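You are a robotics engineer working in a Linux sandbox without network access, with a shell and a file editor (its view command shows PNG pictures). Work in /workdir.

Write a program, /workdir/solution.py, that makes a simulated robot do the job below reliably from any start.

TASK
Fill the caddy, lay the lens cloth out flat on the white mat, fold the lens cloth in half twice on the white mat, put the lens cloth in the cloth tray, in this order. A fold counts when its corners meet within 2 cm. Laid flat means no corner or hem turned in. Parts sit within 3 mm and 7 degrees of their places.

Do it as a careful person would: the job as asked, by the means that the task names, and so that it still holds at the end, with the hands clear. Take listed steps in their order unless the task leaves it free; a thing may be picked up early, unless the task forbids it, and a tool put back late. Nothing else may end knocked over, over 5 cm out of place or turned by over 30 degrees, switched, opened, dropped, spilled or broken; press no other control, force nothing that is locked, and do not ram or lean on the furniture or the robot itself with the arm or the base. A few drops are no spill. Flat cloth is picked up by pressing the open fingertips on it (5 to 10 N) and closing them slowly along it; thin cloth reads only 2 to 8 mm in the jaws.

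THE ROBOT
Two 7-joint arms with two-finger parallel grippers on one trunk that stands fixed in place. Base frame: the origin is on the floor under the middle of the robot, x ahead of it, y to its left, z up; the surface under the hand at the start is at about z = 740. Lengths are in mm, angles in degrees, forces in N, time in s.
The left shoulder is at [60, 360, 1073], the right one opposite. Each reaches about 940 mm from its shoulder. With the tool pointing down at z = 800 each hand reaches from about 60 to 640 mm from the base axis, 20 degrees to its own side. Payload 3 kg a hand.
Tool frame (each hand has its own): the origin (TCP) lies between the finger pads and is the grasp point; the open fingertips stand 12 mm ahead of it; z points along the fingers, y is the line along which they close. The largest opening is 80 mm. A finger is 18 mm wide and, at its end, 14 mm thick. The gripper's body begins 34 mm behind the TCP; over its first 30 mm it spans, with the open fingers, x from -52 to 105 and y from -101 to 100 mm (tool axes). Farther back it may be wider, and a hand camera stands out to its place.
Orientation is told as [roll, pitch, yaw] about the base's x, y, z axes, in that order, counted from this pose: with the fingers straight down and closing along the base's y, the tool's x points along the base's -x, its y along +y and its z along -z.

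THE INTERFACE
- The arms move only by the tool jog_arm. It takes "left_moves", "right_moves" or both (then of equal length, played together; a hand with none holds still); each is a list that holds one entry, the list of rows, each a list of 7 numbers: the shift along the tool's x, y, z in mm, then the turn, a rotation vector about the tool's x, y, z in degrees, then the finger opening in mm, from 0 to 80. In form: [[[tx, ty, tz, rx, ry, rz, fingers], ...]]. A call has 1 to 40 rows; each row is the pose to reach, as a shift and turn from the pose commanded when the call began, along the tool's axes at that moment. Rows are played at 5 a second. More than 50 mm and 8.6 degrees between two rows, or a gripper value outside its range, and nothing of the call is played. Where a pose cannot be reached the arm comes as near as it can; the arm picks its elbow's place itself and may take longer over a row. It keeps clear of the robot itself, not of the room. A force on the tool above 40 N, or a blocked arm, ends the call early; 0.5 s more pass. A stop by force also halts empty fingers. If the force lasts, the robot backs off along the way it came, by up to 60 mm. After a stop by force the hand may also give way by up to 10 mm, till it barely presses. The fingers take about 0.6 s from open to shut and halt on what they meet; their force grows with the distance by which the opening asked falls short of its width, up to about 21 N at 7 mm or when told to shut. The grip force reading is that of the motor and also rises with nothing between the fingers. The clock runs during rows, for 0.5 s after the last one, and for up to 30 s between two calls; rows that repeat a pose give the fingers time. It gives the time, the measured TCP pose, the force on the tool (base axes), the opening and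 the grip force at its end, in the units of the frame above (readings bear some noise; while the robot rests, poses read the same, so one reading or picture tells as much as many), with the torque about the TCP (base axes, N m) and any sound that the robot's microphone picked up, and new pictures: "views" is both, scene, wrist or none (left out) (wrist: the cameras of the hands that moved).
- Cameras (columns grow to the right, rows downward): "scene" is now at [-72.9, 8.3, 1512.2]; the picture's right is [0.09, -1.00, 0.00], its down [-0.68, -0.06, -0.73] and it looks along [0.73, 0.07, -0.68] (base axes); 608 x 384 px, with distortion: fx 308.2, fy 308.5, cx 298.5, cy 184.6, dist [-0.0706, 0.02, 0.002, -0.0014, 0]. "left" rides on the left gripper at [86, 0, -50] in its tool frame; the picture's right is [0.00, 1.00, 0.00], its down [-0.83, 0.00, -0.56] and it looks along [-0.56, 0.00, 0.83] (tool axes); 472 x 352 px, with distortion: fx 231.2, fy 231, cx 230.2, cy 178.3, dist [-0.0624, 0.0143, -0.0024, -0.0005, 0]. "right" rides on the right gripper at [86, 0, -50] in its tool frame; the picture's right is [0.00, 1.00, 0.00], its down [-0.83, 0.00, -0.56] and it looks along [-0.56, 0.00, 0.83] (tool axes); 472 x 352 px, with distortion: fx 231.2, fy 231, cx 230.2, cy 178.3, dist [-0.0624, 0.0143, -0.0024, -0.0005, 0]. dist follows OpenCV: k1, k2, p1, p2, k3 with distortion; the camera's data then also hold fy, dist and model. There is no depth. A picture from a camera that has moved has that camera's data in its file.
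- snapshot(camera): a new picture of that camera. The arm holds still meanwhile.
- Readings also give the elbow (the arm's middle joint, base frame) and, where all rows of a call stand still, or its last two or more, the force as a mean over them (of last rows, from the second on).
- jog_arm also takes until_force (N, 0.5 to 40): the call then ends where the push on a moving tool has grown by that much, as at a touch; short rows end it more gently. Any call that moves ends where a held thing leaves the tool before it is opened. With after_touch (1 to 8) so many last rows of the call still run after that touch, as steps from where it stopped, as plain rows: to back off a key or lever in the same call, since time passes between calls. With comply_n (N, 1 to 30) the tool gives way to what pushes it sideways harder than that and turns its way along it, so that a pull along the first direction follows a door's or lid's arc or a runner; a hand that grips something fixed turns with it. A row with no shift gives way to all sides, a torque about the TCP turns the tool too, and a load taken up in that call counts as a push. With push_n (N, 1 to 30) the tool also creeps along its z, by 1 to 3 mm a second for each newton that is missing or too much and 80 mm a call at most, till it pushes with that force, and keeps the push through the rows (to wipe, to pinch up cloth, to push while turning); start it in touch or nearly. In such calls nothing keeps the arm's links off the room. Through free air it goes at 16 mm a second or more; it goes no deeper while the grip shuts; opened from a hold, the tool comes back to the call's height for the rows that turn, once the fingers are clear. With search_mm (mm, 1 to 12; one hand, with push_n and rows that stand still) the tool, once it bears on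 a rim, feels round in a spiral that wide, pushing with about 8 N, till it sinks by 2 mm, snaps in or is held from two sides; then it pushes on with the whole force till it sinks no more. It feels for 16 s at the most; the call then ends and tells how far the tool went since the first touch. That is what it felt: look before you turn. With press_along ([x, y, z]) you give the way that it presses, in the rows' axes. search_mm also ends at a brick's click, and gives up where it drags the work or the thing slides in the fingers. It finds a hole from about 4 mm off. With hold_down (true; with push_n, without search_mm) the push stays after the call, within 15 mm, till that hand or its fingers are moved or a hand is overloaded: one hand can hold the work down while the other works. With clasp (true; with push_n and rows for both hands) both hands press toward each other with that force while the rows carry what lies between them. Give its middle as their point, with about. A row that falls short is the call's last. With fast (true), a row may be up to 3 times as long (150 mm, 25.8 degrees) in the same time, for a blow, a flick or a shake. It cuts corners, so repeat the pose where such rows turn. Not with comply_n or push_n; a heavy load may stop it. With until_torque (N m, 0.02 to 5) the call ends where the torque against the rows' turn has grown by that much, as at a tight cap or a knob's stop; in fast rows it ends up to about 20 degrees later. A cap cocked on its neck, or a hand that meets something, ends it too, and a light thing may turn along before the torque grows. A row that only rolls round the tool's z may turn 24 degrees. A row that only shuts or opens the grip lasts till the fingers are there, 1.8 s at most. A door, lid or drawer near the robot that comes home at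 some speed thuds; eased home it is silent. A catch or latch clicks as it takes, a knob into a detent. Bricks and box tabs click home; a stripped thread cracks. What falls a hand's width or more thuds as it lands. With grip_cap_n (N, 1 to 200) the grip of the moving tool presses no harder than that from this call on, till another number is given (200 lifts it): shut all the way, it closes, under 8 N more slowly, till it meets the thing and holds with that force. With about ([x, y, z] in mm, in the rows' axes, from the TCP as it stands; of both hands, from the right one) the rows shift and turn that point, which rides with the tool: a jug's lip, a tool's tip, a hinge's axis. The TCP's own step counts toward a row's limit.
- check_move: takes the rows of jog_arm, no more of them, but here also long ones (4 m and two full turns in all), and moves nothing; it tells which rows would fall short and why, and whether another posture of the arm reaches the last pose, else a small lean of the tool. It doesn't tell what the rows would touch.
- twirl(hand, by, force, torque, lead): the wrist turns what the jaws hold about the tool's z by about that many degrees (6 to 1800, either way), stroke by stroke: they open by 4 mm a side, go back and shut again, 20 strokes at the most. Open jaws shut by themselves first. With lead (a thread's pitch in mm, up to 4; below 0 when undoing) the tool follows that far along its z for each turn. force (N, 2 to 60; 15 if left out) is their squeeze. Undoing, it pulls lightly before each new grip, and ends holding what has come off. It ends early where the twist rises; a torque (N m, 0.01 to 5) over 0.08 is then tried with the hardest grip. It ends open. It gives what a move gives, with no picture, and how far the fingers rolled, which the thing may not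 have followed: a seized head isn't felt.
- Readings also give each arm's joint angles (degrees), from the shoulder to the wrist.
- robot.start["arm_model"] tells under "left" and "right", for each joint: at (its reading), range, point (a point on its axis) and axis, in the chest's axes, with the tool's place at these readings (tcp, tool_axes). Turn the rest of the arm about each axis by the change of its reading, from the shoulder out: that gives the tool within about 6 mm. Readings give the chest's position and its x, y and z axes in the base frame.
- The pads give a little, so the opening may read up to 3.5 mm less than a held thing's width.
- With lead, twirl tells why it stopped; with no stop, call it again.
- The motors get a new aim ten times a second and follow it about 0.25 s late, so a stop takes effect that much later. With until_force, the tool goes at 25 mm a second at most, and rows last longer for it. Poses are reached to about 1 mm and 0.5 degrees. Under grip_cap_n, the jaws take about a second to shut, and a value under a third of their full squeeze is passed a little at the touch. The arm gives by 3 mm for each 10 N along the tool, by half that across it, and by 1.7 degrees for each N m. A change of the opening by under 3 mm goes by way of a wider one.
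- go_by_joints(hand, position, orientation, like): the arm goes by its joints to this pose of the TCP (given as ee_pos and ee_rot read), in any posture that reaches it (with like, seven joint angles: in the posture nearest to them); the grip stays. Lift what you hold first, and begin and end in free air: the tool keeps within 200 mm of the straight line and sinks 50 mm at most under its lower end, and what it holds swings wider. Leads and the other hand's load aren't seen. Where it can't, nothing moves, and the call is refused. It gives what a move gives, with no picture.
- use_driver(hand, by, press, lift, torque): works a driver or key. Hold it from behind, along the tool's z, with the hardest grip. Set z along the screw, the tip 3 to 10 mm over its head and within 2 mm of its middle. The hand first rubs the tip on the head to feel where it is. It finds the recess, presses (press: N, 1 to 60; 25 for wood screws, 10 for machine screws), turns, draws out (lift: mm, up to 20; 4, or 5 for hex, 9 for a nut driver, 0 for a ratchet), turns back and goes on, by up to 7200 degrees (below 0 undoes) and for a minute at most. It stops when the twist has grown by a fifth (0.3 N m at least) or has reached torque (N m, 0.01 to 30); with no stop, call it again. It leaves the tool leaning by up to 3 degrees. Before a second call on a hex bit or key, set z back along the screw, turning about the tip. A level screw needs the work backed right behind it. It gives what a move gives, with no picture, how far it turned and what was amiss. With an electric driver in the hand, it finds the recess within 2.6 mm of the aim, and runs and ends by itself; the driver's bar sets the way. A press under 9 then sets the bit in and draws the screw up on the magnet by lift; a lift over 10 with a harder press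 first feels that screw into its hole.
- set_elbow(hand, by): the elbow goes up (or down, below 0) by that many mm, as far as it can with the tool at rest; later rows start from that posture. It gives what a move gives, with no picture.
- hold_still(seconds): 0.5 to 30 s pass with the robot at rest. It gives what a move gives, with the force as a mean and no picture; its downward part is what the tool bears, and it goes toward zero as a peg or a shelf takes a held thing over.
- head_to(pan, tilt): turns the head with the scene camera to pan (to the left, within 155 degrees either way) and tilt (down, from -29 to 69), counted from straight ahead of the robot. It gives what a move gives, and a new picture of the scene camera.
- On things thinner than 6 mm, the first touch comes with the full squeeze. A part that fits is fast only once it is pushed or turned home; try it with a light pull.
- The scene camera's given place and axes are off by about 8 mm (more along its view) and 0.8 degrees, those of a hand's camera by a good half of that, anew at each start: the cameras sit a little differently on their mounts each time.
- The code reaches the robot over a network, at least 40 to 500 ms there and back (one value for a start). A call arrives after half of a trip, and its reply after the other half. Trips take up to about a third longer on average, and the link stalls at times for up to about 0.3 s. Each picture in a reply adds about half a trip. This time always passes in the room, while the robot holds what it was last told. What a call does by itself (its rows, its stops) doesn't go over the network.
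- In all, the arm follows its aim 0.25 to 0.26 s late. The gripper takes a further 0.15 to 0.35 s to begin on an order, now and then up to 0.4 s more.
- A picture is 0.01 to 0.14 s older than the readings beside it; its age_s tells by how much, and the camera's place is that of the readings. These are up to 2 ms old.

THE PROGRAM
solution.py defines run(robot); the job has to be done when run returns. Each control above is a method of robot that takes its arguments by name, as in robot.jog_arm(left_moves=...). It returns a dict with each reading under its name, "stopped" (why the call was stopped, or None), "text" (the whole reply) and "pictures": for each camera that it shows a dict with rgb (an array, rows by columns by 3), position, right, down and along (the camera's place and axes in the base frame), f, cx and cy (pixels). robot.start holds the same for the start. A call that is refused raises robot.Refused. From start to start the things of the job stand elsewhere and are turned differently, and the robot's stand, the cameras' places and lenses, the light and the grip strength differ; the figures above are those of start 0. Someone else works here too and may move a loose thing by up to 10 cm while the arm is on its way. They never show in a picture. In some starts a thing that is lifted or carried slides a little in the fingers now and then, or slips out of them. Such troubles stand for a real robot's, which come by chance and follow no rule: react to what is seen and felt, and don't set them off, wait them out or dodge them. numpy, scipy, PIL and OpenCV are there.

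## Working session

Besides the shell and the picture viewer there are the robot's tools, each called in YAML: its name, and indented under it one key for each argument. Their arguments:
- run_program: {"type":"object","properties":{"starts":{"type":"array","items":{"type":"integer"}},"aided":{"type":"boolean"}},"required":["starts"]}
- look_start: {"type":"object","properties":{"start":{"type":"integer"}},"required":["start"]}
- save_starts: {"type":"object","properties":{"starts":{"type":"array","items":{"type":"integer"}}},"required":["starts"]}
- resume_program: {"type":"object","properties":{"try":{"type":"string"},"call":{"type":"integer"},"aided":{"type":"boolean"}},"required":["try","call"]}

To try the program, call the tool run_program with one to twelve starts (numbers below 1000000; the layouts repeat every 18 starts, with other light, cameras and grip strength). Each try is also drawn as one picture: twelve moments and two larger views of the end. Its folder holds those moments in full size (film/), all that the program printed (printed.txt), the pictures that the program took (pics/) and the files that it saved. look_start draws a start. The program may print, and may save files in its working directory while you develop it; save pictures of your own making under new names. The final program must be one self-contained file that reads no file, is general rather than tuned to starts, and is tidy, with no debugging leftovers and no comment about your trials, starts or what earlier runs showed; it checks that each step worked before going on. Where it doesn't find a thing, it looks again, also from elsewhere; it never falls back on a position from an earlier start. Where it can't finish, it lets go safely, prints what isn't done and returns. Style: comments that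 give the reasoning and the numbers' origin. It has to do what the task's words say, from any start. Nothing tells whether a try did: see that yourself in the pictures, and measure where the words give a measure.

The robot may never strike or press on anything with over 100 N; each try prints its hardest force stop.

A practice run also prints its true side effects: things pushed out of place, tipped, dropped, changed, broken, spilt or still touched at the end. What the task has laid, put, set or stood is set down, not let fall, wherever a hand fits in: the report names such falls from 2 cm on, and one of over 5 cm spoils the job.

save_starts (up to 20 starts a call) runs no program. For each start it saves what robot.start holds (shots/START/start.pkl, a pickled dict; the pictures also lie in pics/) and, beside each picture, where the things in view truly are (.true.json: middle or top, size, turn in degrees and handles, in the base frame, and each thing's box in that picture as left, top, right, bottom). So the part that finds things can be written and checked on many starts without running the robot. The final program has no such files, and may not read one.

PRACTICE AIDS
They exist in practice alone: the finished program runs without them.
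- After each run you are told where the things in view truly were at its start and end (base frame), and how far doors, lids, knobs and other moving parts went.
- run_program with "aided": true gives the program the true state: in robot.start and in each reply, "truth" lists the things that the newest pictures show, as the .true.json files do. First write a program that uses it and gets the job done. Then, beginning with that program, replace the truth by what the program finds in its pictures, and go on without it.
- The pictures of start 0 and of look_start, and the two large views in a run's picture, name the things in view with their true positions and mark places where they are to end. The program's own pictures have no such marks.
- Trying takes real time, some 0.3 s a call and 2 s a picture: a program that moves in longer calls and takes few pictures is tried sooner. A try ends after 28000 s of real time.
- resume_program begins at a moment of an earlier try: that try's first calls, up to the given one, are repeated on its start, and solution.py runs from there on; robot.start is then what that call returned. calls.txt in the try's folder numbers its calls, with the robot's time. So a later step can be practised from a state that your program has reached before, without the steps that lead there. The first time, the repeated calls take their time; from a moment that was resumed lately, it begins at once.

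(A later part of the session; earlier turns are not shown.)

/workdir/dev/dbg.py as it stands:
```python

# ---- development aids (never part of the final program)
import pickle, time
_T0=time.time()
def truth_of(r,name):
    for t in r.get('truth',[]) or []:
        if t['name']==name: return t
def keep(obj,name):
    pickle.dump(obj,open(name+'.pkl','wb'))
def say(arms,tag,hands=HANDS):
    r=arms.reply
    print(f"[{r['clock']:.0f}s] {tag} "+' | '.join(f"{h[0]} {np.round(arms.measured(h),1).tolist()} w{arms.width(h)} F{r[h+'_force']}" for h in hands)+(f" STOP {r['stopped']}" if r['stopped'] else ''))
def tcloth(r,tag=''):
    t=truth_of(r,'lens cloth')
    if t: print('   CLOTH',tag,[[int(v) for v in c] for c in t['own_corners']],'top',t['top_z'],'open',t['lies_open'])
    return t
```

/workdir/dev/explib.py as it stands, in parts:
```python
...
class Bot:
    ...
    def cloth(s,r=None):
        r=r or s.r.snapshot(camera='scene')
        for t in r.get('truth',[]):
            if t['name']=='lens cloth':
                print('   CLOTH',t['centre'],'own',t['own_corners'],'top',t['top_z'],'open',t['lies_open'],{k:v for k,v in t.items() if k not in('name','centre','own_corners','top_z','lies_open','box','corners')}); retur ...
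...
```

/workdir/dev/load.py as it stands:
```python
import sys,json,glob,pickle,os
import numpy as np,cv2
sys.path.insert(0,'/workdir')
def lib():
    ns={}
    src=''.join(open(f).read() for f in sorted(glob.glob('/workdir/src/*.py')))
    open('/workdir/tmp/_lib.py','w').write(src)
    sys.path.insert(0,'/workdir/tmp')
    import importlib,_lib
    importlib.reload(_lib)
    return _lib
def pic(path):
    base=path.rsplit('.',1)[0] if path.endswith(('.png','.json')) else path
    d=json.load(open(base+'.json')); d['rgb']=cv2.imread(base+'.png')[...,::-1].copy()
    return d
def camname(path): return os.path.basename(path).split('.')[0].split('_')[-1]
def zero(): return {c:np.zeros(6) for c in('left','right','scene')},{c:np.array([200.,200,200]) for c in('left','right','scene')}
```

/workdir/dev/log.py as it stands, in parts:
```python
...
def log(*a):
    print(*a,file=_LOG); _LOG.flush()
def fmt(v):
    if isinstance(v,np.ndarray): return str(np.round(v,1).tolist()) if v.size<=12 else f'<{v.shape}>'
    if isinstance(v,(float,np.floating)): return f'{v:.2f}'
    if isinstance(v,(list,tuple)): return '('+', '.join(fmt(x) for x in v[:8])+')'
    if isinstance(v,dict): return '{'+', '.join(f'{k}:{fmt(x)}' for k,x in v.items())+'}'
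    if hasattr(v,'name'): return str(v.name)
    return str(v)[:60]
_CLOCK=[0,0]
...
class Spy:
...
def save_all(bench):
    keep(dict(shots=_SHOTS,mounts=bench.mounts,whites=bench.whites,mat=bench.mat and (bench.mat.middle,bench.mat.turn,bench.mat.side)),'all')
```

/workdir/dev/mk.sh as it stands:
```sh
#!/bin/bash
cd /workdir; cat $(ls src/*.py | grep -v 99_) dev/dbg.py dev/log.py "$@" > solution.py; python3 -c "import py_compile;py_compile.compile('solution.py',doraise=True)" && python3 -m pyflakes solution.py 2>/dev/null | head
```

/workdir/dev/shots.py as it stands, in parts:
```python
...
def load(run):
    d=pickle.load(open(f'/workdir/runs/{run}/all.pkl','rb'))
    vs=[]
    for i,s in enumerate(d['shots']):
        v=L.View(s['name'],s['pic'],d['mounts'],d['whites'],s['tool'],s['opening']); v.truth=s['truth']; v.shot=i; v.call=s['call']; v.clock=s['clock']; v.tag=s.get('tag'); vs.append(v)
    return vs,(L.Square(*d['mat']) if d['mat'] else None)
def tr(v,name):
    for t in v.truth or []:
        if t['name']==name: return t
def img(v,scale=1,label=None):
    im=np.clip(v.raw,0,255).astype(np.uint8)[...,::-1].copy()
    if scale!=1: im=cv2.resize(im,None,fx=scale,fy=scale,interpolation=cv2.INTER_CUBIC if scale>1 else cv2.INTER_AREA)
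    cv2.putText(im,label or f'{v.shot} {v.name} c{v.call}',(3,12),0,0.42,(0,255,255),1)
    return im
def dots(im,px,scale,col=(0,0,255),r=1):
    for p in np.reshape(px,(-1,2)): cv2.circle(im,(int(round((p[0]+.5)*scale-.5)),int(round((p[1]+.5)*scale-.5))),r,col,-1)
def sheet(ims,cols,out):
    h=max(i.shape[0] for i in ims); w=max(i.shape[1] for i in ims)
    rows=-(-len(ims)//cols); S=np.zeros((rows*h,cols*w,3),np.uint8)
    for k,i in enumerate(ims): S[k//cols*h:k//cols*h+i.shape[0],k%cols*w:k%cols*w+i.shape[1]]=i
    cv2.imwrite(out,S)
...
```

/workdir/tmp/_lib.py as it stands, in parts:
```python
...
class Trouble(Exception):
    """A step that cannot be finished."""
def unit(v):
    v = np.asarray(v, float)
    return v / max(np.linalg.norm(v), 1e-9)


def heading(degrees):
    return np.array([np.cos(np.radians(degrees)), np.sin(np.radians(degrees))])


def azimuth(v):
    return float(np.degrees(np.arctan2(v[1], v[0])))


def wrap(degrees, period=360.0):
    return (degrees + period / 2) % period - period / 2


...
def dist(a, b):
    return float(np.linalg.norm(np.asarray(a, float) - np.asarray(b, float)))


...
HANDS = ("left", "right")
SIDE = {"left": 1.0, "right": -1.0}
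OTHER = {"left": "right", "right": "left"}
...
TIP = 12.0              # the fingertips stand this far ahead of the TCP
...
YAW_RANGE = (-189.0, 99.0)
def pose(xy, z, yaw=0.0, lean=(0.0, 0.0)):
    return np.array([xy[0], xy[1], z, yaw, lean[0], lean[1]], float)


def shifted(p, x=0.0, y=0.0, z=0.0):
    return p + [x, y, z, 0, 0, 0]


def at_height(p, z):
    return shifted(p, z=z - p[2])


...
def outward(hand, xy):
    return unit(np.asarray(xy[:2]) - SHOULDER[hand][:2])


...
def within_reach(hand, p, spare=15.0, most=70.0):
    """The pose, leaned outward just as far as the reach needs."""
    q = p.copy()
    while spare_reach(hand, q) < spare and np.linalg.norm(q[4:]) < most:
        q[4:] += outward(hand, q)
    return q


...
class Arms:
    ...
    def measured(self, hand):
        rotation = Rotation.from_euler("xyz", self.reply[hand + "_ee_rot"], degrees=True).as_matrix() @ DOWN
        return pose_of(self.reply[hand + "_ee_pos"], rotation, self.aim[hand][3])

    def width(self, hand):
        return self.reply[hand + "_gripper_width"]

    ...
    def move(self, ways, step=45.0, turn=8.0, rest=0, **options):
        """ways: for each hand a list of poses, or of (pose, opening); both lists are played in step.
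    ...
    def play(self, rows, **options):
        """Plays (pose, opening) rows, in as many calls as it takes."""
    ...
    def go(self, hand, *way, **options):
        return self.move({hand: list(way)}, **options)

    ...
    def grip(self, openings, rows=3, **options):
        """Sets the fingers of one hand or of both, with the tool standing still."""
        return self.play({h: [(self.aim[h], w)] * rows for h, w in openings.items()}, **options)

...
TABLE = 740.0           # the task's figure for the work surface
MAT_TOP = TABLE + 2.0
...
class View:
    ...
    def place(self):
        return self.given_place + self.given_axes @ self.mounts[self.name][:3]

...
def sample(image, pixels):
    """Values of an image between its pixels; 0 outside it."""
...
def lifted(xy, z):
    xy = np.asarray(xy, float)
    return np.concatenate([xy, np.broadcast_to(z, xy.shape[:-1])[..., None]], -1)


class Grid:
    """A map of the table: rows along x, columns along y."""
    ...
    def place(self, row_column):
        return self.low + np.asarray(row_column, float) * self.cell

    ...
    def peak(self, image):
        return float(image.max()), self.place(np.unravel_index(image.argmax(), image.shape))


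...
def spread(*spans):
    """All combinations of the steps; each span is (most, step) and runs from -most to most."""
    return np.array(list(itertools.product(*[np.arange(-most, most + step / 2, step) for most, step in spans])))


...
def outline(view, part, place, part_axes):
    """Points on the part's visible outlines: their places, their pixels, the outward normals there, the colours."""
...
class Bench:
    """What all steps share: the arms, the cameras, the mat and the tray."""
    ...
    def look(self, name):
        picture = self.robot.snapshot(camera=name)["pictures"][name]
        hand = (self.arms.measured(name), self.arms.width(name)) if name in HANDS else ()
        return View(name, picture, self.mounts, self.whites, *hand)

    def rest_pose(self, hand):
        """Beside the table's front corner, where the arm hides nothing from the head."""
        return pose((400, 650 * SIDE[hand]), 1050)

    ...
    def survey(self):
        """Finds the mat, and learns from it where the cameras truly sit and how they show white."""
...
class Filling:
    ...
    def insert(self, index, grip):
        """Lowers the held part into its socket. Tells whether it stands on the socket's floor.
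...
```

```bash
cd /workdir; cat > src/70_sheet.py <<'E'

# ------------------------------------------------------------------------------------ seeing the cloth

CLOTH_SIDE = 280.0      # as measured on the cloth lying flat
CLOTH_TOP = MAT_TOP + 2.0


class Shape:
    """The cloth's outline on the table: what all the pictures that show a place agree to be yellow."""

    def __init__(self, views, z=CLOTH_TOP):
        self.grid = Grid((400, -800), (1080, 800), 2.0)
        yellow, self.shown = np.ones(self.grid.xy.shape[:2]), np.zeros(self.grid.xy.shape[:2], bool)
        for view in views:
            pixels = view.pixels(lifted(self.grid.xy, z))
            shown = sample(view.mask("clear"), pixels) > 0.99
            yellow[shown] = np.minimum(yellow, sample(view.mask("yellow"), pixels))[shown]
            self.shown |= shown
        mask = ndimage.binary_opening(ndimage.gaussian_filter(yellow * self.shown, 0.7) > 0.5)
        labels, count = ndimage.label(mask)
        self.mask = ndimage.binary_fill_holes(labels == 1 + np.argmax(np.bincount(labels.ravel(), minlength=2)[1:]))
        self.points = self.grid.xy[self.mask]
        self.area = len(self.points) * self.grid.cell ** 2
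        self.depth = ndimage.distance_transform_edt(self.mask) * self.grid.cell
        rings, _ = cv2.findContours(self.mask.astype(np.uint8), cv2.RETR_EXTERNAL, cv2.CHAIN_APPROX_NONE)
        self.rim = self.grid.place(rings[0][:, 0, ::-1]) if rings else np.zeros((0, 2))

    def inward(self, tip, radius=55.0):
        """From a point of the outline into the cloth."""
        return unit(self.points[np.linalg.norm(self.points - tip, axis=1) < radius].mean(0) - tip)

    def angle(self, tip, radius=45.0):
        """The angle that the cloth fills round a point of the outline."""
        near = np.linalg.norm(self.points - tip, axis=1) < radius
        return 360.0 * near.sum() * self.grid.cell ** 2 / (np.pi * radius ** 2)

    def farthest(self, xy):
        return self.rim[np.argmax(np.linalg.norm(self.rim - xy[:2], axis=1))]
E
cat > dev/cl.py <<'E'

# ---- cloth experiment helpers
def tc(v):
    t=truth_of({'truth':v.truth},'lens cloth')
    return t and f"own {[[int(x) for x in c] for c in t['own_corners']]} top {t['top_z']} open {t['lies_open']}"
def shot(b,name,tag=''):
    v=b.look(name); _SHOTS[-1]['tag']=tag; log(f'[{_CLOCK[0]:.0f}s c{_CLOCK[1]}] shot {v.shot} {name} {tag}',tc(v)); return v
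def ok_yaw(hand,xy,yaw,period=360):
    az=azimuth(outward(hand,xy)); mid=az+SIDE[hand]*np.mean(YAW_RANGE); half=np.ptp(YAW_RANGE)/2
    return mid+np.clip(wrap(yaw-mid,period),-half,half)
def pinch(b,takes,opening=48,force=6,rate=4,high=830):
    A=b.arms
    A.move({h:[(at_height(p,high),opening),at_height(p,MAT_TOP+TIP+9)] for h,p in takes.items()},step=40)
    ws=[opening]*4+list(np.arange(opening-rate,0,-rate))+[0,0,0]
    A.play({h:[(A.aim[h],w) for w in ws] for h in takes},push_n=force)
    log(f'[{_CLOCK[0]:.0f}s c{_CLOCK[1]}] pinch',{h:(fmt(A.measured(h)),A.width(h),A.reply[h+'_force']) for h in takes},A.reply['stopped'])
def begin(robot):
    if 'left_ee_pos' not in robot.start: robot.start=robot.hold_still(seconds=.5)
    return Bench(Spy(robot))
def finish(b):
    save_all(b)
E
cat > dev/x1.py <<'E'
def run(robot):
    b=begin(robot); A=b.arms
    try:
        b.survey(); m=b.mat.middle[1]
        s=Shape(b.first_views); c=s.points.mean(0)
        hand='right'
        A.move({'left':[b.rest_pose('left')],'right':[pose(c-[20,0],1000,0)]},rest=3)
        s=Shape([shot(b,'right','heap')]+b.first_views[:1])
        rim=s.rim[s.rim[:,0]>575]; tip=rim[np.argmin([s.angle(p) for p in rim])]
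        for k in range(4):
            inw=s.inward(tip); along=k%2==(int(m)//50)%2 or True
            along=k in(1,2)
            xy=tip+inw*(42 if along else 44)
            yaw=ok_yaw(hand,xy,azimuth(inw)+(90*SIDE[hand] if along else 0))
            log('tip',fmt(tip),'angle',fmt(s.angle(tip)),'inw',fmt(azimuth(inw)),'along',along,'yaw',fmt(yaw))
            pinch(b,{hand:within_reach(hand,pose(xy,0+760,yaw))})
            o=OTHER[hand]
            if k: A.grip({o:50},rows=2); A.go(o,at_height(A.aim[o],900),(b.rest_pose(o),80))
            S=SIDE[hand]; ly=0 if along else -90*S
            end=np.array([650,m+(150 if hand=='left' else -200)])
            A.go(hand,at_height(A.aim[hand],1150),pose(end-[0,S*400],1160,ly),rest=4)
            shot(b,'scene','hang')
            A.go(hand,pose(end-[0,S*40],775,ly),pose(end,770,ly),step=35)
            log('w',A.width(hand))
            A.go(o,(within_reach(o,pose(end-[0,S*330],1040,S*90)),80),rest=3)
            s=Shape([shot(b,o,'kite')]); tip=s.farthest(end); log('len',fmt(dist(tip,end)))
            hand=o
    except Trouble as e: print('TROUBLE',e)
    finally: finish(b)
E
dev/mk.sh dev/cl.py dev/x1.py
```

```text
(no output)
```

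run_program:
  starts: [0,1,3,4]
  aided: true

```text
start 0: the program ran to its end; ended at 130 s after 46 calls; force stops 2, the hardest at 51 N; side effects: clean cloth is still touched; picture: runs/024_start0/film.png
truly, at the start (base frame, mm): air blower middle [728.0, 377.0, 794.0], turned 11.0 degrees; fluid bottle middle [697.0, 539.0, 782.0], turned 88.0 degrees; swab tube middle [704.0, 437.0, 780.0], turned -103.0 degrees; dust brush middle [677.0, 316.0, 773.0], turned 123.0 degrees; tissue pack middle [609.0, 508.0, 770.0], turned -55.0 degrees; lens cloth middle [636.0, -218.0, 760.0], its own corners [[706.0, -206.0, 741.0], [669.0, -293.0, 753.0], [651.0, -304.0, 744.0], [641.0, -154.0, 741.0]], 22% lying open; white mat top [740.0, 100.0, 742.0], turned -90.0 degrees; clean tray top [850.0, -239.0, 744.0], turned -83.0 degrees; cloth tray middle [850.0, -239.0, 750.0], turned -83.0 degrees
truly, at the end (base frame, mm): air blower middle [728.0, 377.0, 794.0], turned 11.0 degrees; fluid bottle middle [697.0, 539.0, 782.0], turned 88.0 degrees; swab tube middle [704.0, 437.0, 780.0], turned -103.0 degrees; dust brush middle [677.0, 316.0, 773.0], turned 123.0 degrees; tissue pack middle [609.0, 508.0, 770.0], turned -55.0 degrees; lens cloth middle [664.0, 126.0, 757.0], its own corners [[606.0, 90.0, 743.0], [636.0, 283.0, 770.0], [616.0, 136.0, 745.0], [649.0, 24.0, 755.0]], 34% lying open; white mat top [740.0, 100.0, 742.0], turned -90.0 degrees; clean tray top [850.0, -239.0, 744.0], turned -83.0 degrees; caddy middle [810.0, 415.0, 752.0], turned -90.0 degrees; cloth tray middle [850.0, -239.0, 750.0], turned -83.0 degrees; leaflet middle [1070.0, 106.0, 873.0], turned -85.0 degrees

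start 1: the program ran to its end; ended at 112 s after 46 calls; force stops 2, the hardest at 50 N; side effects: clean cloth is still touched; picture: runs/024_start1/film.png
truly, at the start (base frame, mm): air blower middle [585.0, 291.0, 794.0], turned -29.0 degrees; fluid bottle middle [756.0, 276.0, 782.0], turned 165.0 degrees; swab tube middle [618.0, 166.0, 780.0], turned 29.0 degrees; dust brush middle [587.0, 12.0, 773.0], turned -112.0 degrees; tissue pack middle [678.0, 201.0, 770.0], turned -48.0 degrees; lens cloth middle [607.0, -513.0, 756.0], its own corners [[699.0, -506.0, 741.0], [651.0, -594.0, 741.0], [576.0, -590.0, 741.0], [525.0, -395.0, 738.0]], 33% lying open; white mat top [740.0, -200.0, 742.0], turned -90.0 degrees; clean tray top [943.0, -471.0, 744.0], turned -73.0 degrees; caddy middle [810.0, 115.0, 752.0], turned -90.0 degrees
truly, at the end (base frame, mm): air blower middle [585.0, 291.0, 794.0], turned -29.0 degrees; fluid bottle middle [756.0, 276.0, 782.0], turned 165.0 degrees; dust brush middle [587.0, 12.0, 773.0], turned -112.0 degrees; lens cloth middle [674.0, -124.0, 759.0], its own corners [[684.0, -138.0, 748.0], [672.0, -215.0, 743.0], [638.0, -131.0, 753.0], [660.0, -42.0, 742.0]], 29% lying open; white mat top [740.0, -200.0, 742.0], turned -90.0 degrees; clean tray top [943.0, -471.0, 744.0], turned -73.0 degrees; caddy middle [810.0, 115.0, 752.0], turned -90.0 degrees; cloth tray middle [943.0, -471.0, 750.0], turned -73.0 degrees; leaflet middle [1080.0, 10.0, 873.0], turned -83.0 degrees

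start 3: the program ran to its end; ended at 146 s after 46 calls; force stops 0; side effects: clean cloth is still touched; picture: runs/024_start3/film.png
truly, at the start (base frame, mm): air blower middle [641.0, 382.0, 795.0], turned -2.0 degrees; fluid bottle middle [738.0, 602.0, 782.0], turned -110.0 degrees; swab tube middle [682.0, 479.0, 780.0], turned 5.0 degrees; dust brush middle [744.0, 401.0, 773.0], turned -40.0 degrees; tissue pack middle [574.0, 432.0, 770.0], turned 60.0 degrees; lens cloth middle [578.0, -101.0, 754.0], its own corners [[684.0, -131.0, 741.0], [614.0, -177.0, 740.0], [546.0, -177.0, 741.0], [555.0, -40.0, 761.0]], 33% lying open; white mat top [740.0, 200.0, 742.0], turned -90.0 degrees; clean tray top [893.0, -94.0, 744.0], turned -97.0 degrees; cloth tray middle [893.0, -94.0, 750.0], turned -97.0 degrees
truly, at the end (base frame, mm): air blower middle [626.0, 446.0, 765.0], turned 2.0 degrees; fluid bottle middle [738.0, 602.0, 782.0], turned -110.0 degrees; swab tube middle [682.0, 479.0, 780.0], turned 5.0 degrees; dust brush middle [744.0, 401.0, 773.0], turned -40.0 degrees; tissue pack middle [574.0, 432.0, 770.0], turned 60.0 degrees; lens cloth middle [656.0, 256.0, 756.0], its own corners [[690.0, 99.0, 750.0], [589.0, 221.0, 743.0], [650.0, 350.0, 755.0], [691.0, 177.0, 743.0]], 31% lying open; white mat top [740.0, 200.0, 742.0], turned -90.0 degrees; clean tray top [893.0, -94.0, 744.0], turned -97.0 degrees; caddy middle [810.0, 515.0, 752.0], turned -90.0 degrees; leaflet middle [1033.0, 364.0, 873.0], turned -73.0 degrees; cloth tray middle [893.0, -94.0, 750.0], turned -97.0 degrees

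start 4: the program ran to its end; ended at 139 s after 46 calls; force stops 1, the hardest at 51 N; side effects: none; picture: runs/024_start4/film.png
truly, at the start (base frame, mm): air blower middle [726.0, 606.0, 794.0], turned 10.0 degrees; fluid bottle middle [673.0, 489.0, 782.0], turned 8.0 degrees; swab tube middle [738.0, 482.0, 780.0], turned -142.0 degrees; dust brush middle [682.0, 441.0, 773.0], turned -136.0 degrees; tissue pack middle [636.0, 619.0, 770.0], turned -57.0 degrees; lens cloth middle [563.0, -119.0, 739.0], its own corners [[664.0, -95.0, 741.0], [641.0, -195.0, 741.0], [516.0, -175.0, 660.0], [532.0, -23.0, 674.0]], 26% lying open; white mat top [740.0, 200.0, 742.0], turned -90.0 degrees; clean tray top [899.0, -131.0, 744.0], turned -110.0 degrees
truly, at the end (base frame, mm): air blower middle [726.0, 606.0, 794.0], turned 10.0 degrees; fluid bottle middle [673.0, 489.0, 782.0], turned 8.0 degrees; swab tube middle [738.0, 482.0, 780.0], turned -142.0 degrees; dust brush middle [682.0, 441.0, 773.0], turned -136.0 degrees; tissue pack middle [636.0, 619.0, 770.0], turned -57.0 degrees; lens cloth middle [637.0, 76.0, 760.0], its own corners [[657.0, 60.0, 743.0], [640.0, 19.0, 741.0], [681.0, 28.0, 743.0], [619.0, 130.0, 742.0]], 25% lying open; white mat top [740.0, 200.0, 742.0], turned -90.0 degrees; clean tray top [899.0, -131.0, 744.0], turned -110.0 degrees; cloth tray middle [899.0, -131.0, 750.0], turned -110.0 degrees
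```

```bash
cd /workdir; for s in 0 1 3 4; do grep -v "hang\|heap" runs/024_start$s/log.txt | grep "pinch\|!!\|^w\|len\|tip" | sed 's/\[[0-9]*s c[0-9]*\] //' | cut -c1-150 | tr '\n' '|'; echo; echo; done; python3 dev/shots.py /tmp/a.png 5 0.62 024_start0:6,8,10,12,14 024_start1:6,8,10,12,14 024_start3:6,8,10,12,14 024_start4:6,8,10,12,14
```

```text
tip [588.0, -136.0] angle 93.48 inw -56.35 along False yaw -56.35|pinch {'right': ('[613.7, -171.9, 755.6, -56.4, 0.2, -0.1]', 4.6, [-1.8, 0.1, 6.2])} None|w 1.9|len 187.33|tip [626.0, 86.0] angle 129.93 inw -72.26 along True yaw 17.74|!! jog_arm stopped: stopped in row 16 (left hand): the force on the tool passed its limit at 40 N (the readings are from after the stop) (hand on the |pinch {'left': ('[644.7, 38.8, 788.5, 17.1, 2.4, -5.2]', 1.9, [-1.1, 0.8, 4.5])} None|!! jog_arm stopped: stopped in row 3 (left hand): the force on the tool passed its limit at 51 N (the readings are from after the stop) (hand on the o|w 2.3|len 206.34|tip [546.0, 72.0] angle 114.76 inw 64.55 along True yaw -25.45|pinch {'right': ('[566.3, 111.5, 758.4, -25.4, 0.4, 0.1]', 7.5, [0.5, 4.1, 5.4])} None|w 2.4|len 211.93|tip [658.0, 112.0] angle 121.78 inw -94.03 along False yaw -94.03|pinch {'left': ('[655.5, 67.2, 756.1, -94.1, 0.6, -0.1]', 2.1, [0.6, 0.4, 6.8])} None|w 2.1|len 257.97|

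tip [646.0, -604.0] angle 97.33 inw 94.67 along False yaw 94.67|pinch {'right': ('[644.4, -561.7, 754.4, 94.7, 0.1, -0.2]', 4.8, [0.8, -2.1, 6.2])} None|w 4.5|len 218.12|tip [704.0, -188.0] angle 104.12 inw -110.93 along True yaw -20.93|pinch {'left': ('[688.8, -229.2, 760.7, -20.8, 22.0, -20.5]', 1.9, [-1.5, -0.1, 6.9])} None|w 2.1|len 180.30|tip [752.0, -198.0] angle 115.21 inw 143.47 along True yaw 53.47|!! jog_arm stopped: stopped in row 9 (right hand): the force on the tool passed its limit at 40 N (the readings are from after the stop); the commande|pinch {'right': ('[708.1, -199.4, 853.8, 58.2, -1.1, 0.7]', 0.1, [-1.8, -3.1, 5.6])} None|!! jog_arm stopped: stopped in row 3 (right hand): the force on the tool passed its limit at 50 N (the readings are from after the stop) (hand on the |w 0.1|len 379.52|tip [662.0, -20.0] angle 137.40 inw -93.98 along False yaw -93.98|pinch {'left': ('[644.3, -39.6, 756.8, 0.0, -1.8, 4.0]', 0.0, [0.0, 1.7, 5.5])} None|w 0.0|len 179.96|

tip [680.0, -138.0] angle 112.27 inw 163.92 along False yaw 163.92|pinch {'right': ('[639.1, -125.6, 755.5, 163.9, 0.1, -0.0]', 5.4, [-0.1, -0.1, 5.4])} None|w 4.8|len 179.43|tip [606.0, 174.0] angle 38.48 inw -37.83 along True yaw 52.17|pinch {'left': ('[639.7, 148.4, 756.0, 52.2, 0.1, 0.0]', 2.1, [-0.6, 0.0, 6.0])} None|w 2.0|len 256.17|tip [658.0, 94.0] angle 85.79 inw 100.35 along True yaw 10.35|pinch {'right': ('[651.5, 135.5, 755.7, 10.5, 0.4, 0.1]', 0.0, [-0.6, -0.7, 7.2])} None|w 0.0|len 370.04|tip [658.0, 370.0] angle 118.84 inw -103.15 along False yaw -103.15|pinch {'left': ('[648.1, 326.9, 756.4, -103.2, -0.4, -0.0]', 2.5, [-2.5, 0.5, 7.1])} None|w 2.4|len 248.96|

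tip [632.0, -194.0] angle 97.11 inw 123.59 along False yaw 123.59|pinch {'right': ('[607.4, -157.9, 756.2, 123.6, 0.1, 0.2]', 1.9, [0.8, -1.3, 4.3])} None|w 1.8|len 161.37|tip [670.0, 160.0] angle 99.37 inw -114.72 along True yaw -24.72|pinch {'left': ('[652.0, 128.5, 783.1, -27.2, 0.0, 0.0]', 0.3, [-0.1, 0.3, -0.5])} None|w 0.3|len 407.95|tip [658.0, -58.0] angle 92.13 inw 110.28 along True yaw 20.28|pinch {'right': ('[649.7, -19.5, 753.7, 20.1, 0.5, -0.1]', 1.7, [0.7, -2.7, 6.4])} None|w 1.7|len 144.34|tip [602.0, 136.0] angle 138.30 inw -75.65 along False yaw -75.65|pinch {'left': ('[618.4, 127.8, 834.0, -78.1, 0.3, -0.6]', 0.1, [-3.8, 1.0, 5.3])} None|!! jog_arm stopped: stopped in row 3 (left hand): the force on the tool passed its limit at 51 N (the readings are from after the stop) (hand on the o|w 0.1|len 369.26|
```

View /tmp/a.png

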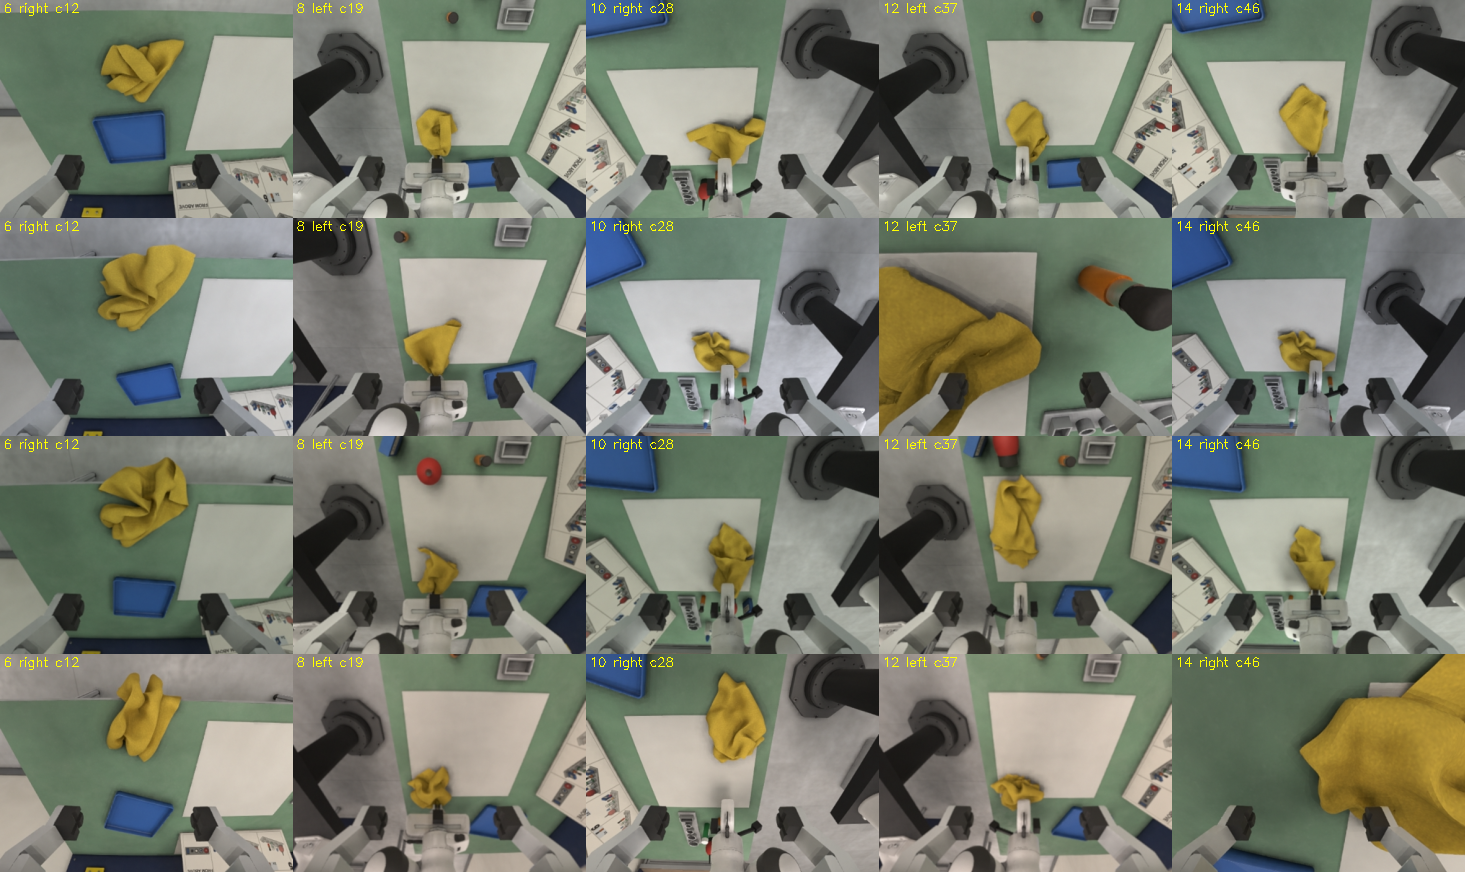

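```bash
cd /workdir; cat > /tmp/t.py <<'E'
import sys; sys.path.insert(0,'/workdir/dev')
from shots import *
ims=[]
for run,ids in (('024_start0',(7,9,11,13)),('024_start1',(7,9)),('024_start3',(7,9,13)),('024_start4',(7,11))):
    vs,mat=load(run)
    for i in ids:
        v=vs[i]; t=tr(v,'lens cloth'); c=np.array(t['own_corners']); print(run,i,c.astype(int).tolist(),t['top_z'])
        im=img(v,2); dots(im,v.pixels(c),2,r=2); p=(v.pixels(np.array(t['centre']))*2).astype(int)
        im=cv2.copyMakeBorder(im,200,200,200,200,0); ims.append(im[p[1]+200-150:p[1]+200+130,p[0]+200-100:p[0]+200+100])
sheet(ims,6,'/tmp/a.png')
E
python3 /tmp/t.py; cat runs/024_start0/calls.txt | cut -c1-100 | sed -n '12,20p'; ls -la --time-style=full-iso runs/024_start*/all.pkl runs/024_start*/film.png | awk '{print $7,$9}'
```

```text
024_start0 7 [[610, 55, 948], [671, 96, 906], [690, 94, 1012], [623, 124, 1120]] 1172.0
024_start0 9 [[617, -26, 743], [676, 47, 743], [702, 60, 763], [616, -102, 741]] 810.0
024_start0 11 [[625, 88, 1021], [623, 177, 920], [665, 152, 990], [594, 160, 1103]] 1168.0
024_start0 13 [[609, -74, 967], [638, -58, 1156], [613, -51, 957], [664, -189, 945]] 1162.0
024_start1 7 [[694, 28, 1110], [673, -39, 1126], [589, -16, 1009], [673, 44, 969]] 1181.0
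024_start1 9 [[709, -221, 911], [698, -266, 845], [642, -189, 978], [738, -218, 1091]] 1143.0
024_start3 7 [[665, 77, 1148], [623, 73, 1101], [557, 152, 982], [622, 127, 977]] 1168.0
024_start3 9 [[663, -68, 882], [577, -38, 1015], [641, -36, 1127], [635, -45, 922]] 1175.0
024_start3 13 [[646, -80, 880], [634, -20, 995], [648, -50, 1143], [689, -83, 956]] 1172.0
024_start4 7 [[647, 107, 986], [658, 100, 1136], [659, 96, 923], [603, 182, 849]] 1158.0
024_start4 11 [[661, 98, 924], [644, 81, 1108], [661, 95, 924], [610, 141, 817]] 1147.0
12 23.7 s snapshot
13 26.4 s jog_arm
14 36.1 s jog_arm
15 41.0 s jog_arm
16 41.1 s snapshot
17 44.8 s jog_arm
18 48.4 s jog_arm
19 48.5 s snapshot
20 53.4 s jog_arm
14:40:46.112232123 runs/024_start0/all.pkl
00:00:00.000000000 runs/024_start0/film.png
14:40:02.887323417 runs/024_start1/all.pkl
00:00:00.000000000 runs/024_start1/film.png
14:41:42.470968394 runs/024_start3/all.pkl
00:00:00.000000000 runs/024_start3/film.png
14:39:45.332642910 runs/024_start4/all.pkl
00:00:00.000000000 runs/024_start4/film.png
```

View /tmp/a.png

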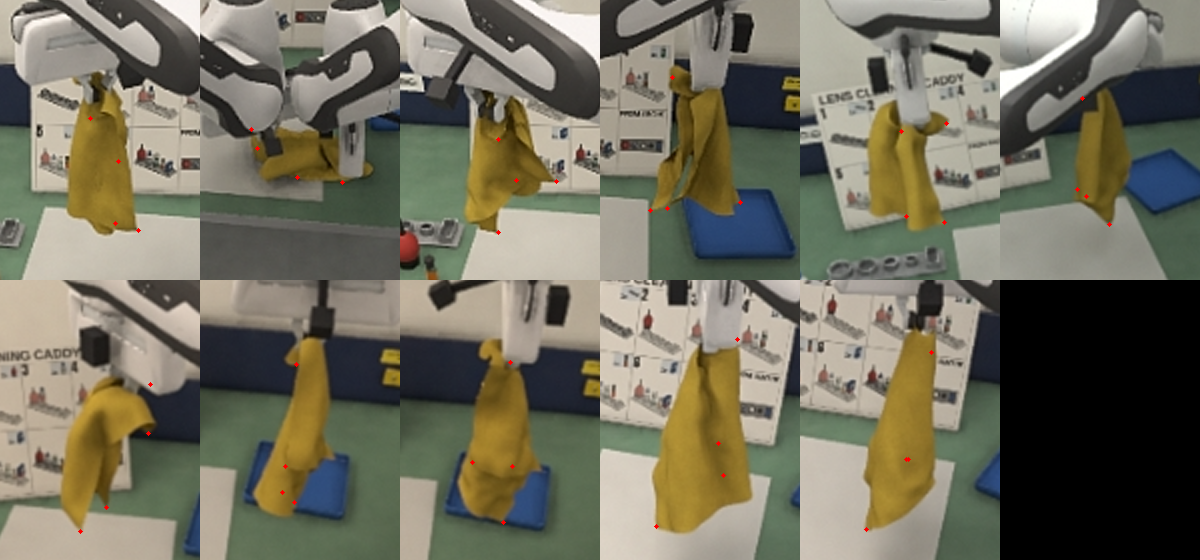

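```bash
cd /workdir; cat >> src/70_sheet.py <<'E'


def hanging_tip(views, top):
    """The lowest point of the cloth that hangs from top, and the cloth's middle 20 above that; None if there is none.

    Space that any picture shows to be free of yellow is carved away. What stays is close to the cloth round its
    lowest point, if one camera is about level with that.
    """
    cell = 3.0
    space = top[:3] + spread((150, cell), (150, cell))[:, None] @ np.eye(3)[:2] + np.outer(
        np.arange(-60, TABLE - top[2], -cell), [0, 0, 1])
    kept, shown = np.ones(space.shape[:2], bool), np.zeros(space.shape[:2])
    for view in views:
        pixels = view.pixels(space[kept])
        clear = sample(view.mask("clear"), pixels) > 0.99
        shown[kept] += clear
        kept[kept] = ~clear | (sample(ndimage.maximum_filter(view.mask("yellow"), 3), pixels) > 0.3)
    side = int(np.sqrt(len(space)))
    labels, count = ndimage.label((kept & (shown >= 2)).reshape(side, side, -1), np.ones((3, 3, 3)))
    sizes = np.bincount(labels.ravel(), minlength=2)[1:]
    if sizes.max() < 100:
        return None
    cloth = space[labels.reshape(kept.shape) == 1 + sizes.argmax()]
    low = np.sort(cloth[:, 2])[3]
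    tip = cloth[cloth[:, 2] <= low + cell].mean(0)
    slice_ = cloth[(abs(cloth[:, 2] - low - 20) < 7) & (np.linalg.norm(cloth - tip, axis=1) < 45)]
    return tip, slice_.mean(0) if len(slice_) else tip
E
cat >> dev/cl.py <<'E'
def true_low(v):
    t=truth_of({'truth':v.truth},'lens cloth')
    return t and min(t['own_corners'],key=lambda c:c[2])
def side_pose(hand,xyz,head,back,lean=60):
    a=-SIDE[hand]*head
    return pose(np.array(xyz[:2])-back*heading(a),xyz[2],a,lean*heading(a))
def chk(A,h,goal,tag):
    e=A.measured(h)-goal
    if np.abs(e).max()>3: log('   off',tag,h,fmt(e),A.reply[h+'_joint angles'])
def hold_pose(hand,xy,z,tilt=10):
    return within_reach(hand,pose(xy,z,-90*SIDE[hand],(0,-tilt*SIDE[hand])))
def regrasp(b,holder,spot):
    A=b.arms; h=OTHER[holder]
    top=hold_pose(holder,spot,1230,0)
    p1=side_pose(h,[*spot,980],28,190)
    A.move({holder:[at_height(A.aim[holder],1200),top],h:[(at_height(A.aim[h],max(A.aim[h][2],1000)),80),side_pose(h,[*spot,1000],60,330)]},rest=1)
    A.go(h,p1,rest=4); chk(A,h,p1,'p1'); chk(A,holder,top,'top')
    vs=[shot(b,h,'hang1')]
    p2=side_pose(h,[*spot,980],78,210); A.go(h,p2,rest=2); chk(A,h,p2,'p2'); vs.append(shot(b,h,'hang2'))
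    r=hanging_tip(vs,top); log('  tip2',fmt(r),'true',true_low(vs[-1]))
    if r is None: raise Trouble('no tip')
    p3=side_pose(h,r[1]+[0,0,25],70,130); A.go(h,p3,rest=2); chk(A,h,p3,'p3'); vs.append(shot(b,h,'hang3'))
    tip,mid=hanging_tip(vs,top); log('  tip3',fmt(tip),fmt(mid),'true',true_low(vs[-1]))
    g=side_pose(h,mid,70,-2); A.go(h,side_pose(h,mid,70,70),g,step=25,rest=1); chk(A,h,g,'g')
    A.grip({h:0},rows=2); L=dist(top[:3],mid); log('  length',fmt(L),'w',A.width(h),A.width(holder))
    gap=np.clip(L-25,170,340); S=SIDE[h]
    ends={h:hold_pose(h,spot+[0,S*gap/2],1130),holder:hold_pose(holder,spot-[0,S*gap/2],1130)}
    vias={k:(A.aim[k]+ends[k])/2 for k in ends}
    d=vias[h][:3]-vias[holder][:3]; ex=unit(d)*(gap-np.linalg.norm(d))/2
    vias[h][:3]+=ex; vias[holder][:3]-=ex
    A.move({k:[vias[k],ends[k]] for k in ends},step=35,rest=1)
    return L
def stretch(b,most,force=2.5):
    A=b.arms; l,r=A.aim['left'],A.aim['right']; u=unit(l[:3]-r[:3]); ex=(most-dist(l[:3],r[:3]))/2
    A.move({'left':[shifted(l,*(u*ex))],'right':[shifted(r,*(-u*ex))]},step=2.5,until_force=force)
    d=dist(A.measured('left')[:3],A.measured('right')[:3]); log(f'[{_CLOCK[0]:.0f}s c{_CLOCK[1]}] stretch',fmt(d),A.width('left'),A.width('right'),A.reply['stopped'] and 'stopped'); return d
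def drop(b,h):
    A=b.arms; A.grip({h:80},rows=2); A.go(h,shifted(A.aim[h],y=SIDE[h]*110,z=20))
E
cat > dev/x2.py <<'E'
def run(robot):
    b=begin(robot); A=b.arms
    try:
        b.survey(); m=b.mat.middle[1]
        s=Shape(b.first_views); c=s.points.mean(0)
        A.move({'left':[b.rest_pose('left')],'right':[pose(c-[20,0],1000,0)]},rest=3)
        s=Shape([shot(b,'right','heap')]+b.first_views[:1])
        d=s.depth*(s.grid.xy[...,0]>565); xy=s.grid.peak(np.minimum(d,30)+s.grid.xy[...,0]/50*(d>0))[1]
        pinch(b,{'right':pose(xy,760,90)},rate=8)
        spot=np.array([630,np.clip(0,m-150,m+50)]); holder='right'
        for k in range(4):
            L=regrasp(b,holder,spot)
            if L>330: break
            drop(b,holder); holder=OTHER[holder]
        d=stretch(b,410); shot(b,'scene','diag')
        y0=m-20; half=d/2-3
        def both(x,z,tilt=10): return {h:within_reach(h,pose((x,y0+SIDE[h]*half),z,-90*SIDE[h],(0,-tilt*SIDE[h]))) for h in HANDS}
        way=[both(790,1000),both(790,965),both(720,925),both(590,790),both(560,768)]
        A.move({h:[w[h] for w in way] for h in HANDS},step=30,rest=2)
        A.grip({'right':50},rows=2); A.go('right',at_height(A.aim['right'],880),(pose((620,y0-90),1000,70),80),rest=3)
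        s=Shape([shot(b,'right','tri')])
    except Trouble as e: print('TROUBLE',e)
    finally: finish(b); print(round(time.time()-_T0))
E
dev/mk.sh dev/cl.py dev/x2.py
```

```text
(no output)
```

run_program:
  starts: [0,1,3,4,13]
  aided: true

```text
start 0: the program ran to its end; ended at 69 s after 30 calls; force stops 2, the hardest at 40 N; side effects: none; picture: runs/025_start0/film.png
truly, at the start (base frame, mm): air blower middle [728.0, 377.0, 794.0], turned 11.0 degrees; fluid bottle middle [697.0, 539.0, 782.0], turned 88.0 degrees; swab tube middle [704.0, 437.0, 780.0], turned -103.0 degrees; dust brush middle [677.0, 316.0, 773.0], turned 123.0 degrees; tissue pack middle [609.0, 508.0, 770.0], turned -55.0 degrees; lens cloth middle [636.0, -218.0, 760.0], its own corners [[706.0, -206.0, 741.0], [669.0, -293.0, 753.0], [651.0, -304.0, 744.0], [641.0, -154.0, 741.0]], 22% lying open; white mat top [740.0, 100.0, 742.0], turned -90.0 degrees; clean tray top [850.0, -239.0, 744.0], turned -83.0 degrees; cloth tray middle [850.0, -239.0, 750.0], turned -83.0 degrees
truly, at the end (base frame, mm): air blower middle [728.0, 377.0, 794.0], turned 11.0 degrees; fluid bottle middle [697.0, 539.0, 782.0], turned 88.0 degrees; swab tube middle [704.0, 437.0, 780.0], turned -103.0 degrees; dust brush middle [677.0, 316.0, 773.0], turned 123.0 degrees; tissue pack middle [609.0, 508.0, 770.0], turned -55.0 degrees; lens cloth middle [645.0, -214.0, 752.0], its own corners [[718.0, -207.0, 741.0], [669.0, -291.0, 747.0], [644.0, -299.0, 741.0], [642.0, -153.0, 741.0]], 21% lying open; white mat top [740.0, 100.0, 742.0], turned -90.0 degrees; clean tray top [850.0, -239.0, 744.0], turned -83.0 degrees; caddy middle [810.0, 415.0, 752.0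], turned -90.0 degrees; cloth tray middle [850.0, -239.0, 750.0], turned -83.0 degrees
110

start 1: the program ran to its end; ended at 83 s after 42 calls; force stops 2, the hardest at 40 N; side effects: none; picture: runs/025_start1/film.png
truly, at the start (base frame, mm): air blower middle [585.0, 291.0, 794.0], turned -29.0 degrees; fluid bottle middle [756.0, 276.0, 782.0], turned 165.0 degrees; swab tube middle [618.0, 166.0, 780.0], turned 29.0 degrees; dust brush middle [587.0, 12.0, 773.0], turned -112.0 degrees; tissue pack middle [678.0, 201.0, 770.0], turned -48.0 degrees; lens cloth middle [607.0, -513.0, 756.0], its own corners [[699.0, -506.0, 741.0], [651.0, -594.0, 741.0], [576.0, -590.0, 741.0], [525.0, -395.0, 738.0]], 33% lying open; white mat top [740.0, -200.0, 742.0], turned -90.0 degrees; clean tray top [943.0, -471.0, 744.0], turned -73.0 degrees; caddy middle [810.0, 115.0, 752.0], turned -90.0 degrees
truly, at the end (base frame, mm): air blower middle [585.0, 291.0, 794.0], turned -29.0 degrees; fluid bottle middle [756.0, 276.0, 782.0], turned 165.0 degrees; swab tube middle [618.0, 166.0, 780.0], turned 29.0 degrees; dust brush middle [587.0, 12.0, 773.0], turned -112.0 degrees; tissue pack middle [678.0, 201.0, 770.0], turned -48.0 degrees; lens cloth middle [764.0, -415.0, 768.0], its own corners [[787.0, -438.0, 741.0], [804.0, -467.0, 741.0], [771.0, -393.0, 749.0], [784.0, -353.0, 743.0]], 22% lying open; white mat top [740.0, -200.0, 742.0], turned -90.0 degrees; clean tray top [943.0, -471.0, 744.0], turned -73.0 degrees; caddy middle [810.0, 115.0, 752.0], turned -90.0 degrees; leaflet middle [1080.0, 10.0, 873.0], turned -83.0 degrees; cloth tray middle [943.0, -471.0, 750.0], turned -73.0 degrees
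181

start 3: the program ran to its end; ended at 68 s after 30 calls; force stops 3, the hardest at 58 N; side effects: none; picture: runs/025_start3/film.png
truly, at the start (base frame, mm): air blower middle [641.0, 382.0, 795.0], turned -2.0 degrees; fluid bottle middle [738.0, 602.0, 782.0], turned -110.0 degrees; swab tube middle [682.0, 479.0, 780.0], turned 5.0 degrees; dust brush middle [744.0, 401.0, 773.0], turned -40.0 degrees; tissue pack middle [574.0, 432.0, 770.0], turned 60.0 degrees; lens cloth middle [578.0, -101.0, 754.0], its own corners [[684.0, -131.0, 741.0], [614.0, -177.0, 740.0], [546.0, -177.0, 741.0], [555.0, -40.0, 761.0]], 33% lying open; white mat top [740.0, 200.0, 742.0], turned -90.0 degrees; clean tray top [893.0, -94.0, 744.0], turned -97.0 degrees; cloth tray middle [893.0, -94.0, 750.0], turned -97.0 degrees
truly, at the end (base frame, mm): air blower middle [570.0, 382.0, 765.0], turned -76.0 degrees; fluid bottle middle [738.0, 602.0, 782.0], turned -110.0 degrees; swab tube middle [682.0, 479.0, 780.0], turned 5.0 degrees; dust brush middle [744.0, 401.0, 773.0], turned -40.0 degrees; tissue pack middle [572.0, 433.0, 770.0], turned 55.0 degrees; lens cloth middle [583.0, -101.0, 750.0], its own corners [[692.0, -141.0, 741.0], [625.0, -188.0, 741.0], [546.0, -177.0, 741.0], [531.0, 41.0, 741.0]], 36% lying open; white mat top [740.0, 200.0, 742.0], turned -90.0 degrees; clean tray top [893.0, -94.0, 744.0], turned -97.0 degrees; caddy middle [810.0, 515.0, 752.0], turned -90.0 degrees; leaflet middle [1033.0, 364.0, 873.0], turned -73.0 degrees; cloth tray middle [893.0, -94.0, 750.0], turned -97.0 degrees
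98

start 4: the program ran to its end; ended at 163 s after 68 calls; force stops 0; side effects: none; picture: runs/025_start4/film.png
truly, at the start (base frame, mm): air blower middle [726.0, 606.0, 794.0], turned 10.0 degrees; fluid bottle middle [673.0, 489.0, 782.0], turned 8.0 degrees; swab tube middle [738.0, 482.0, 780.0], turned -142.0 degrees; dust brush middle [682.0, 441.0, 773.0], turned -136.0 degrees; tissue pack middle [636.0, 619.0, 770.0], turned -57.0 degrees; lens cloth middle [563.0, -119.0, 739.0], its own corners [[664.0, -95.0, 741.0], [641.0, -195.0, 741.0], [516.0, -175.0, 660.0], [532.0, -23.0, 674.0]], 26% lying open; white mat top [740.0, 200.0, 742.0], turned -90.0 degrees; clean tray top [899.0, -131.0, 744.0], turned -110.0 degrees
truly, at the end (base frame, mm): air blower middle [726.0, 606.0, 794.0], turned 10.0 degrees; fluid bottle middle [673.0, 489.0, 782.0], turned 8.0 degrees; swab tube middle [738.0, 482.0, 780.0], turned -142.0 degrees; dust brush middle [682.0, 441.0, 773.0], turned -136.0 degrees; tissue pack middle [636.0, 619.0, 770.0], turned -57.0 degrees; lens cloth middle [674.0, 9.0, 756.0], its own corners [[545.0, -36.0, 774.0], [741.0, -7.0, 762.0], [668.0, -7.0, 741.0], [771.0, 7.0, 755.0]], 32% lying open; white mat top [740.0, 200.0, 742.0], turned -90.0 degrees; clean tray top [899.0, -131.0, 744.0], turned -110.0 degrees; caddy middle [810.0, 515.0, 752.0], turned -90.0 degrees; cloth tray middle [899.0, -131.0, 750.0], turned -110.0 degrees
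421

start 13: the program ran to its end; ended at 142 s after 68 calls; force stops 0; side effects: none; picture: runs/025_start13/film.png
truly, at the start (base frame, mm): air blower middle [583.0, 677.0, 794.0], turned -127.0 degrees; fluid bottle middle [741.0, 503.0, 782.0], turned -174.0 degrees; swab tube middle [674.0, 491.0, 780.0], turned -142.0 degrees; dust brush middle [605.0, 539.0, 773.0], turned -141.0 degrees; tissue pack middle [674.0, 548.0, 770.0], turned -6.0 degrees; lens cloth middle [558.0, -72.0, 748.0], its own corners [[652.0, -91.0, 741.0], [598.0, -146.0, 740.0], [528.0, -136.0, 692.0], [517.0, 63.0, 727.0]], 30% lying open; white mat top [740.0, 250.0, 742.0], turned -90.0 degrees; clean tray top [836.0, -68.0, 744.0], turned -88.0 degrees; cloth tray middle [836.0, -68.0, 750.0], turned -88.0 degrees; caddy middle [810.0, 565.0, 752.0], turned -90.0 degrees
truly, at the end (base frame, mm): air blower middle [583.0, 677.0, 794.0], turned -127.0 degrees; fluid bottle middle [741.0, 503.0, 782.0], turned -174.0 degrees; swab tube middle [674.0, 491.0, 780.0], turned -142.0 degrees; tissue pack middle [674.0, 548.0, 770.0], turned -6.0 degrees; lens cloth middle [683.0, 62.0, 756.0], its own corners [[529.0, 16.0, 740.0], [728.0, -25.0, 743.0], [688.0, 82.0, 743.0], [784.0, 66.0, 787.0]], 31% lying open; white mat top [740.0, 250.0, 742.0], turned -90.0 degrees; clean tray top [836.0, -68.0, 744.0], turned -88.0 degrees; caddy middle [810.0, 565.0, 752.0], turned -90.0 degrees; cloth tray middle [836.0, -68.0, 750.0], turned -88.0 degrees
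367
```

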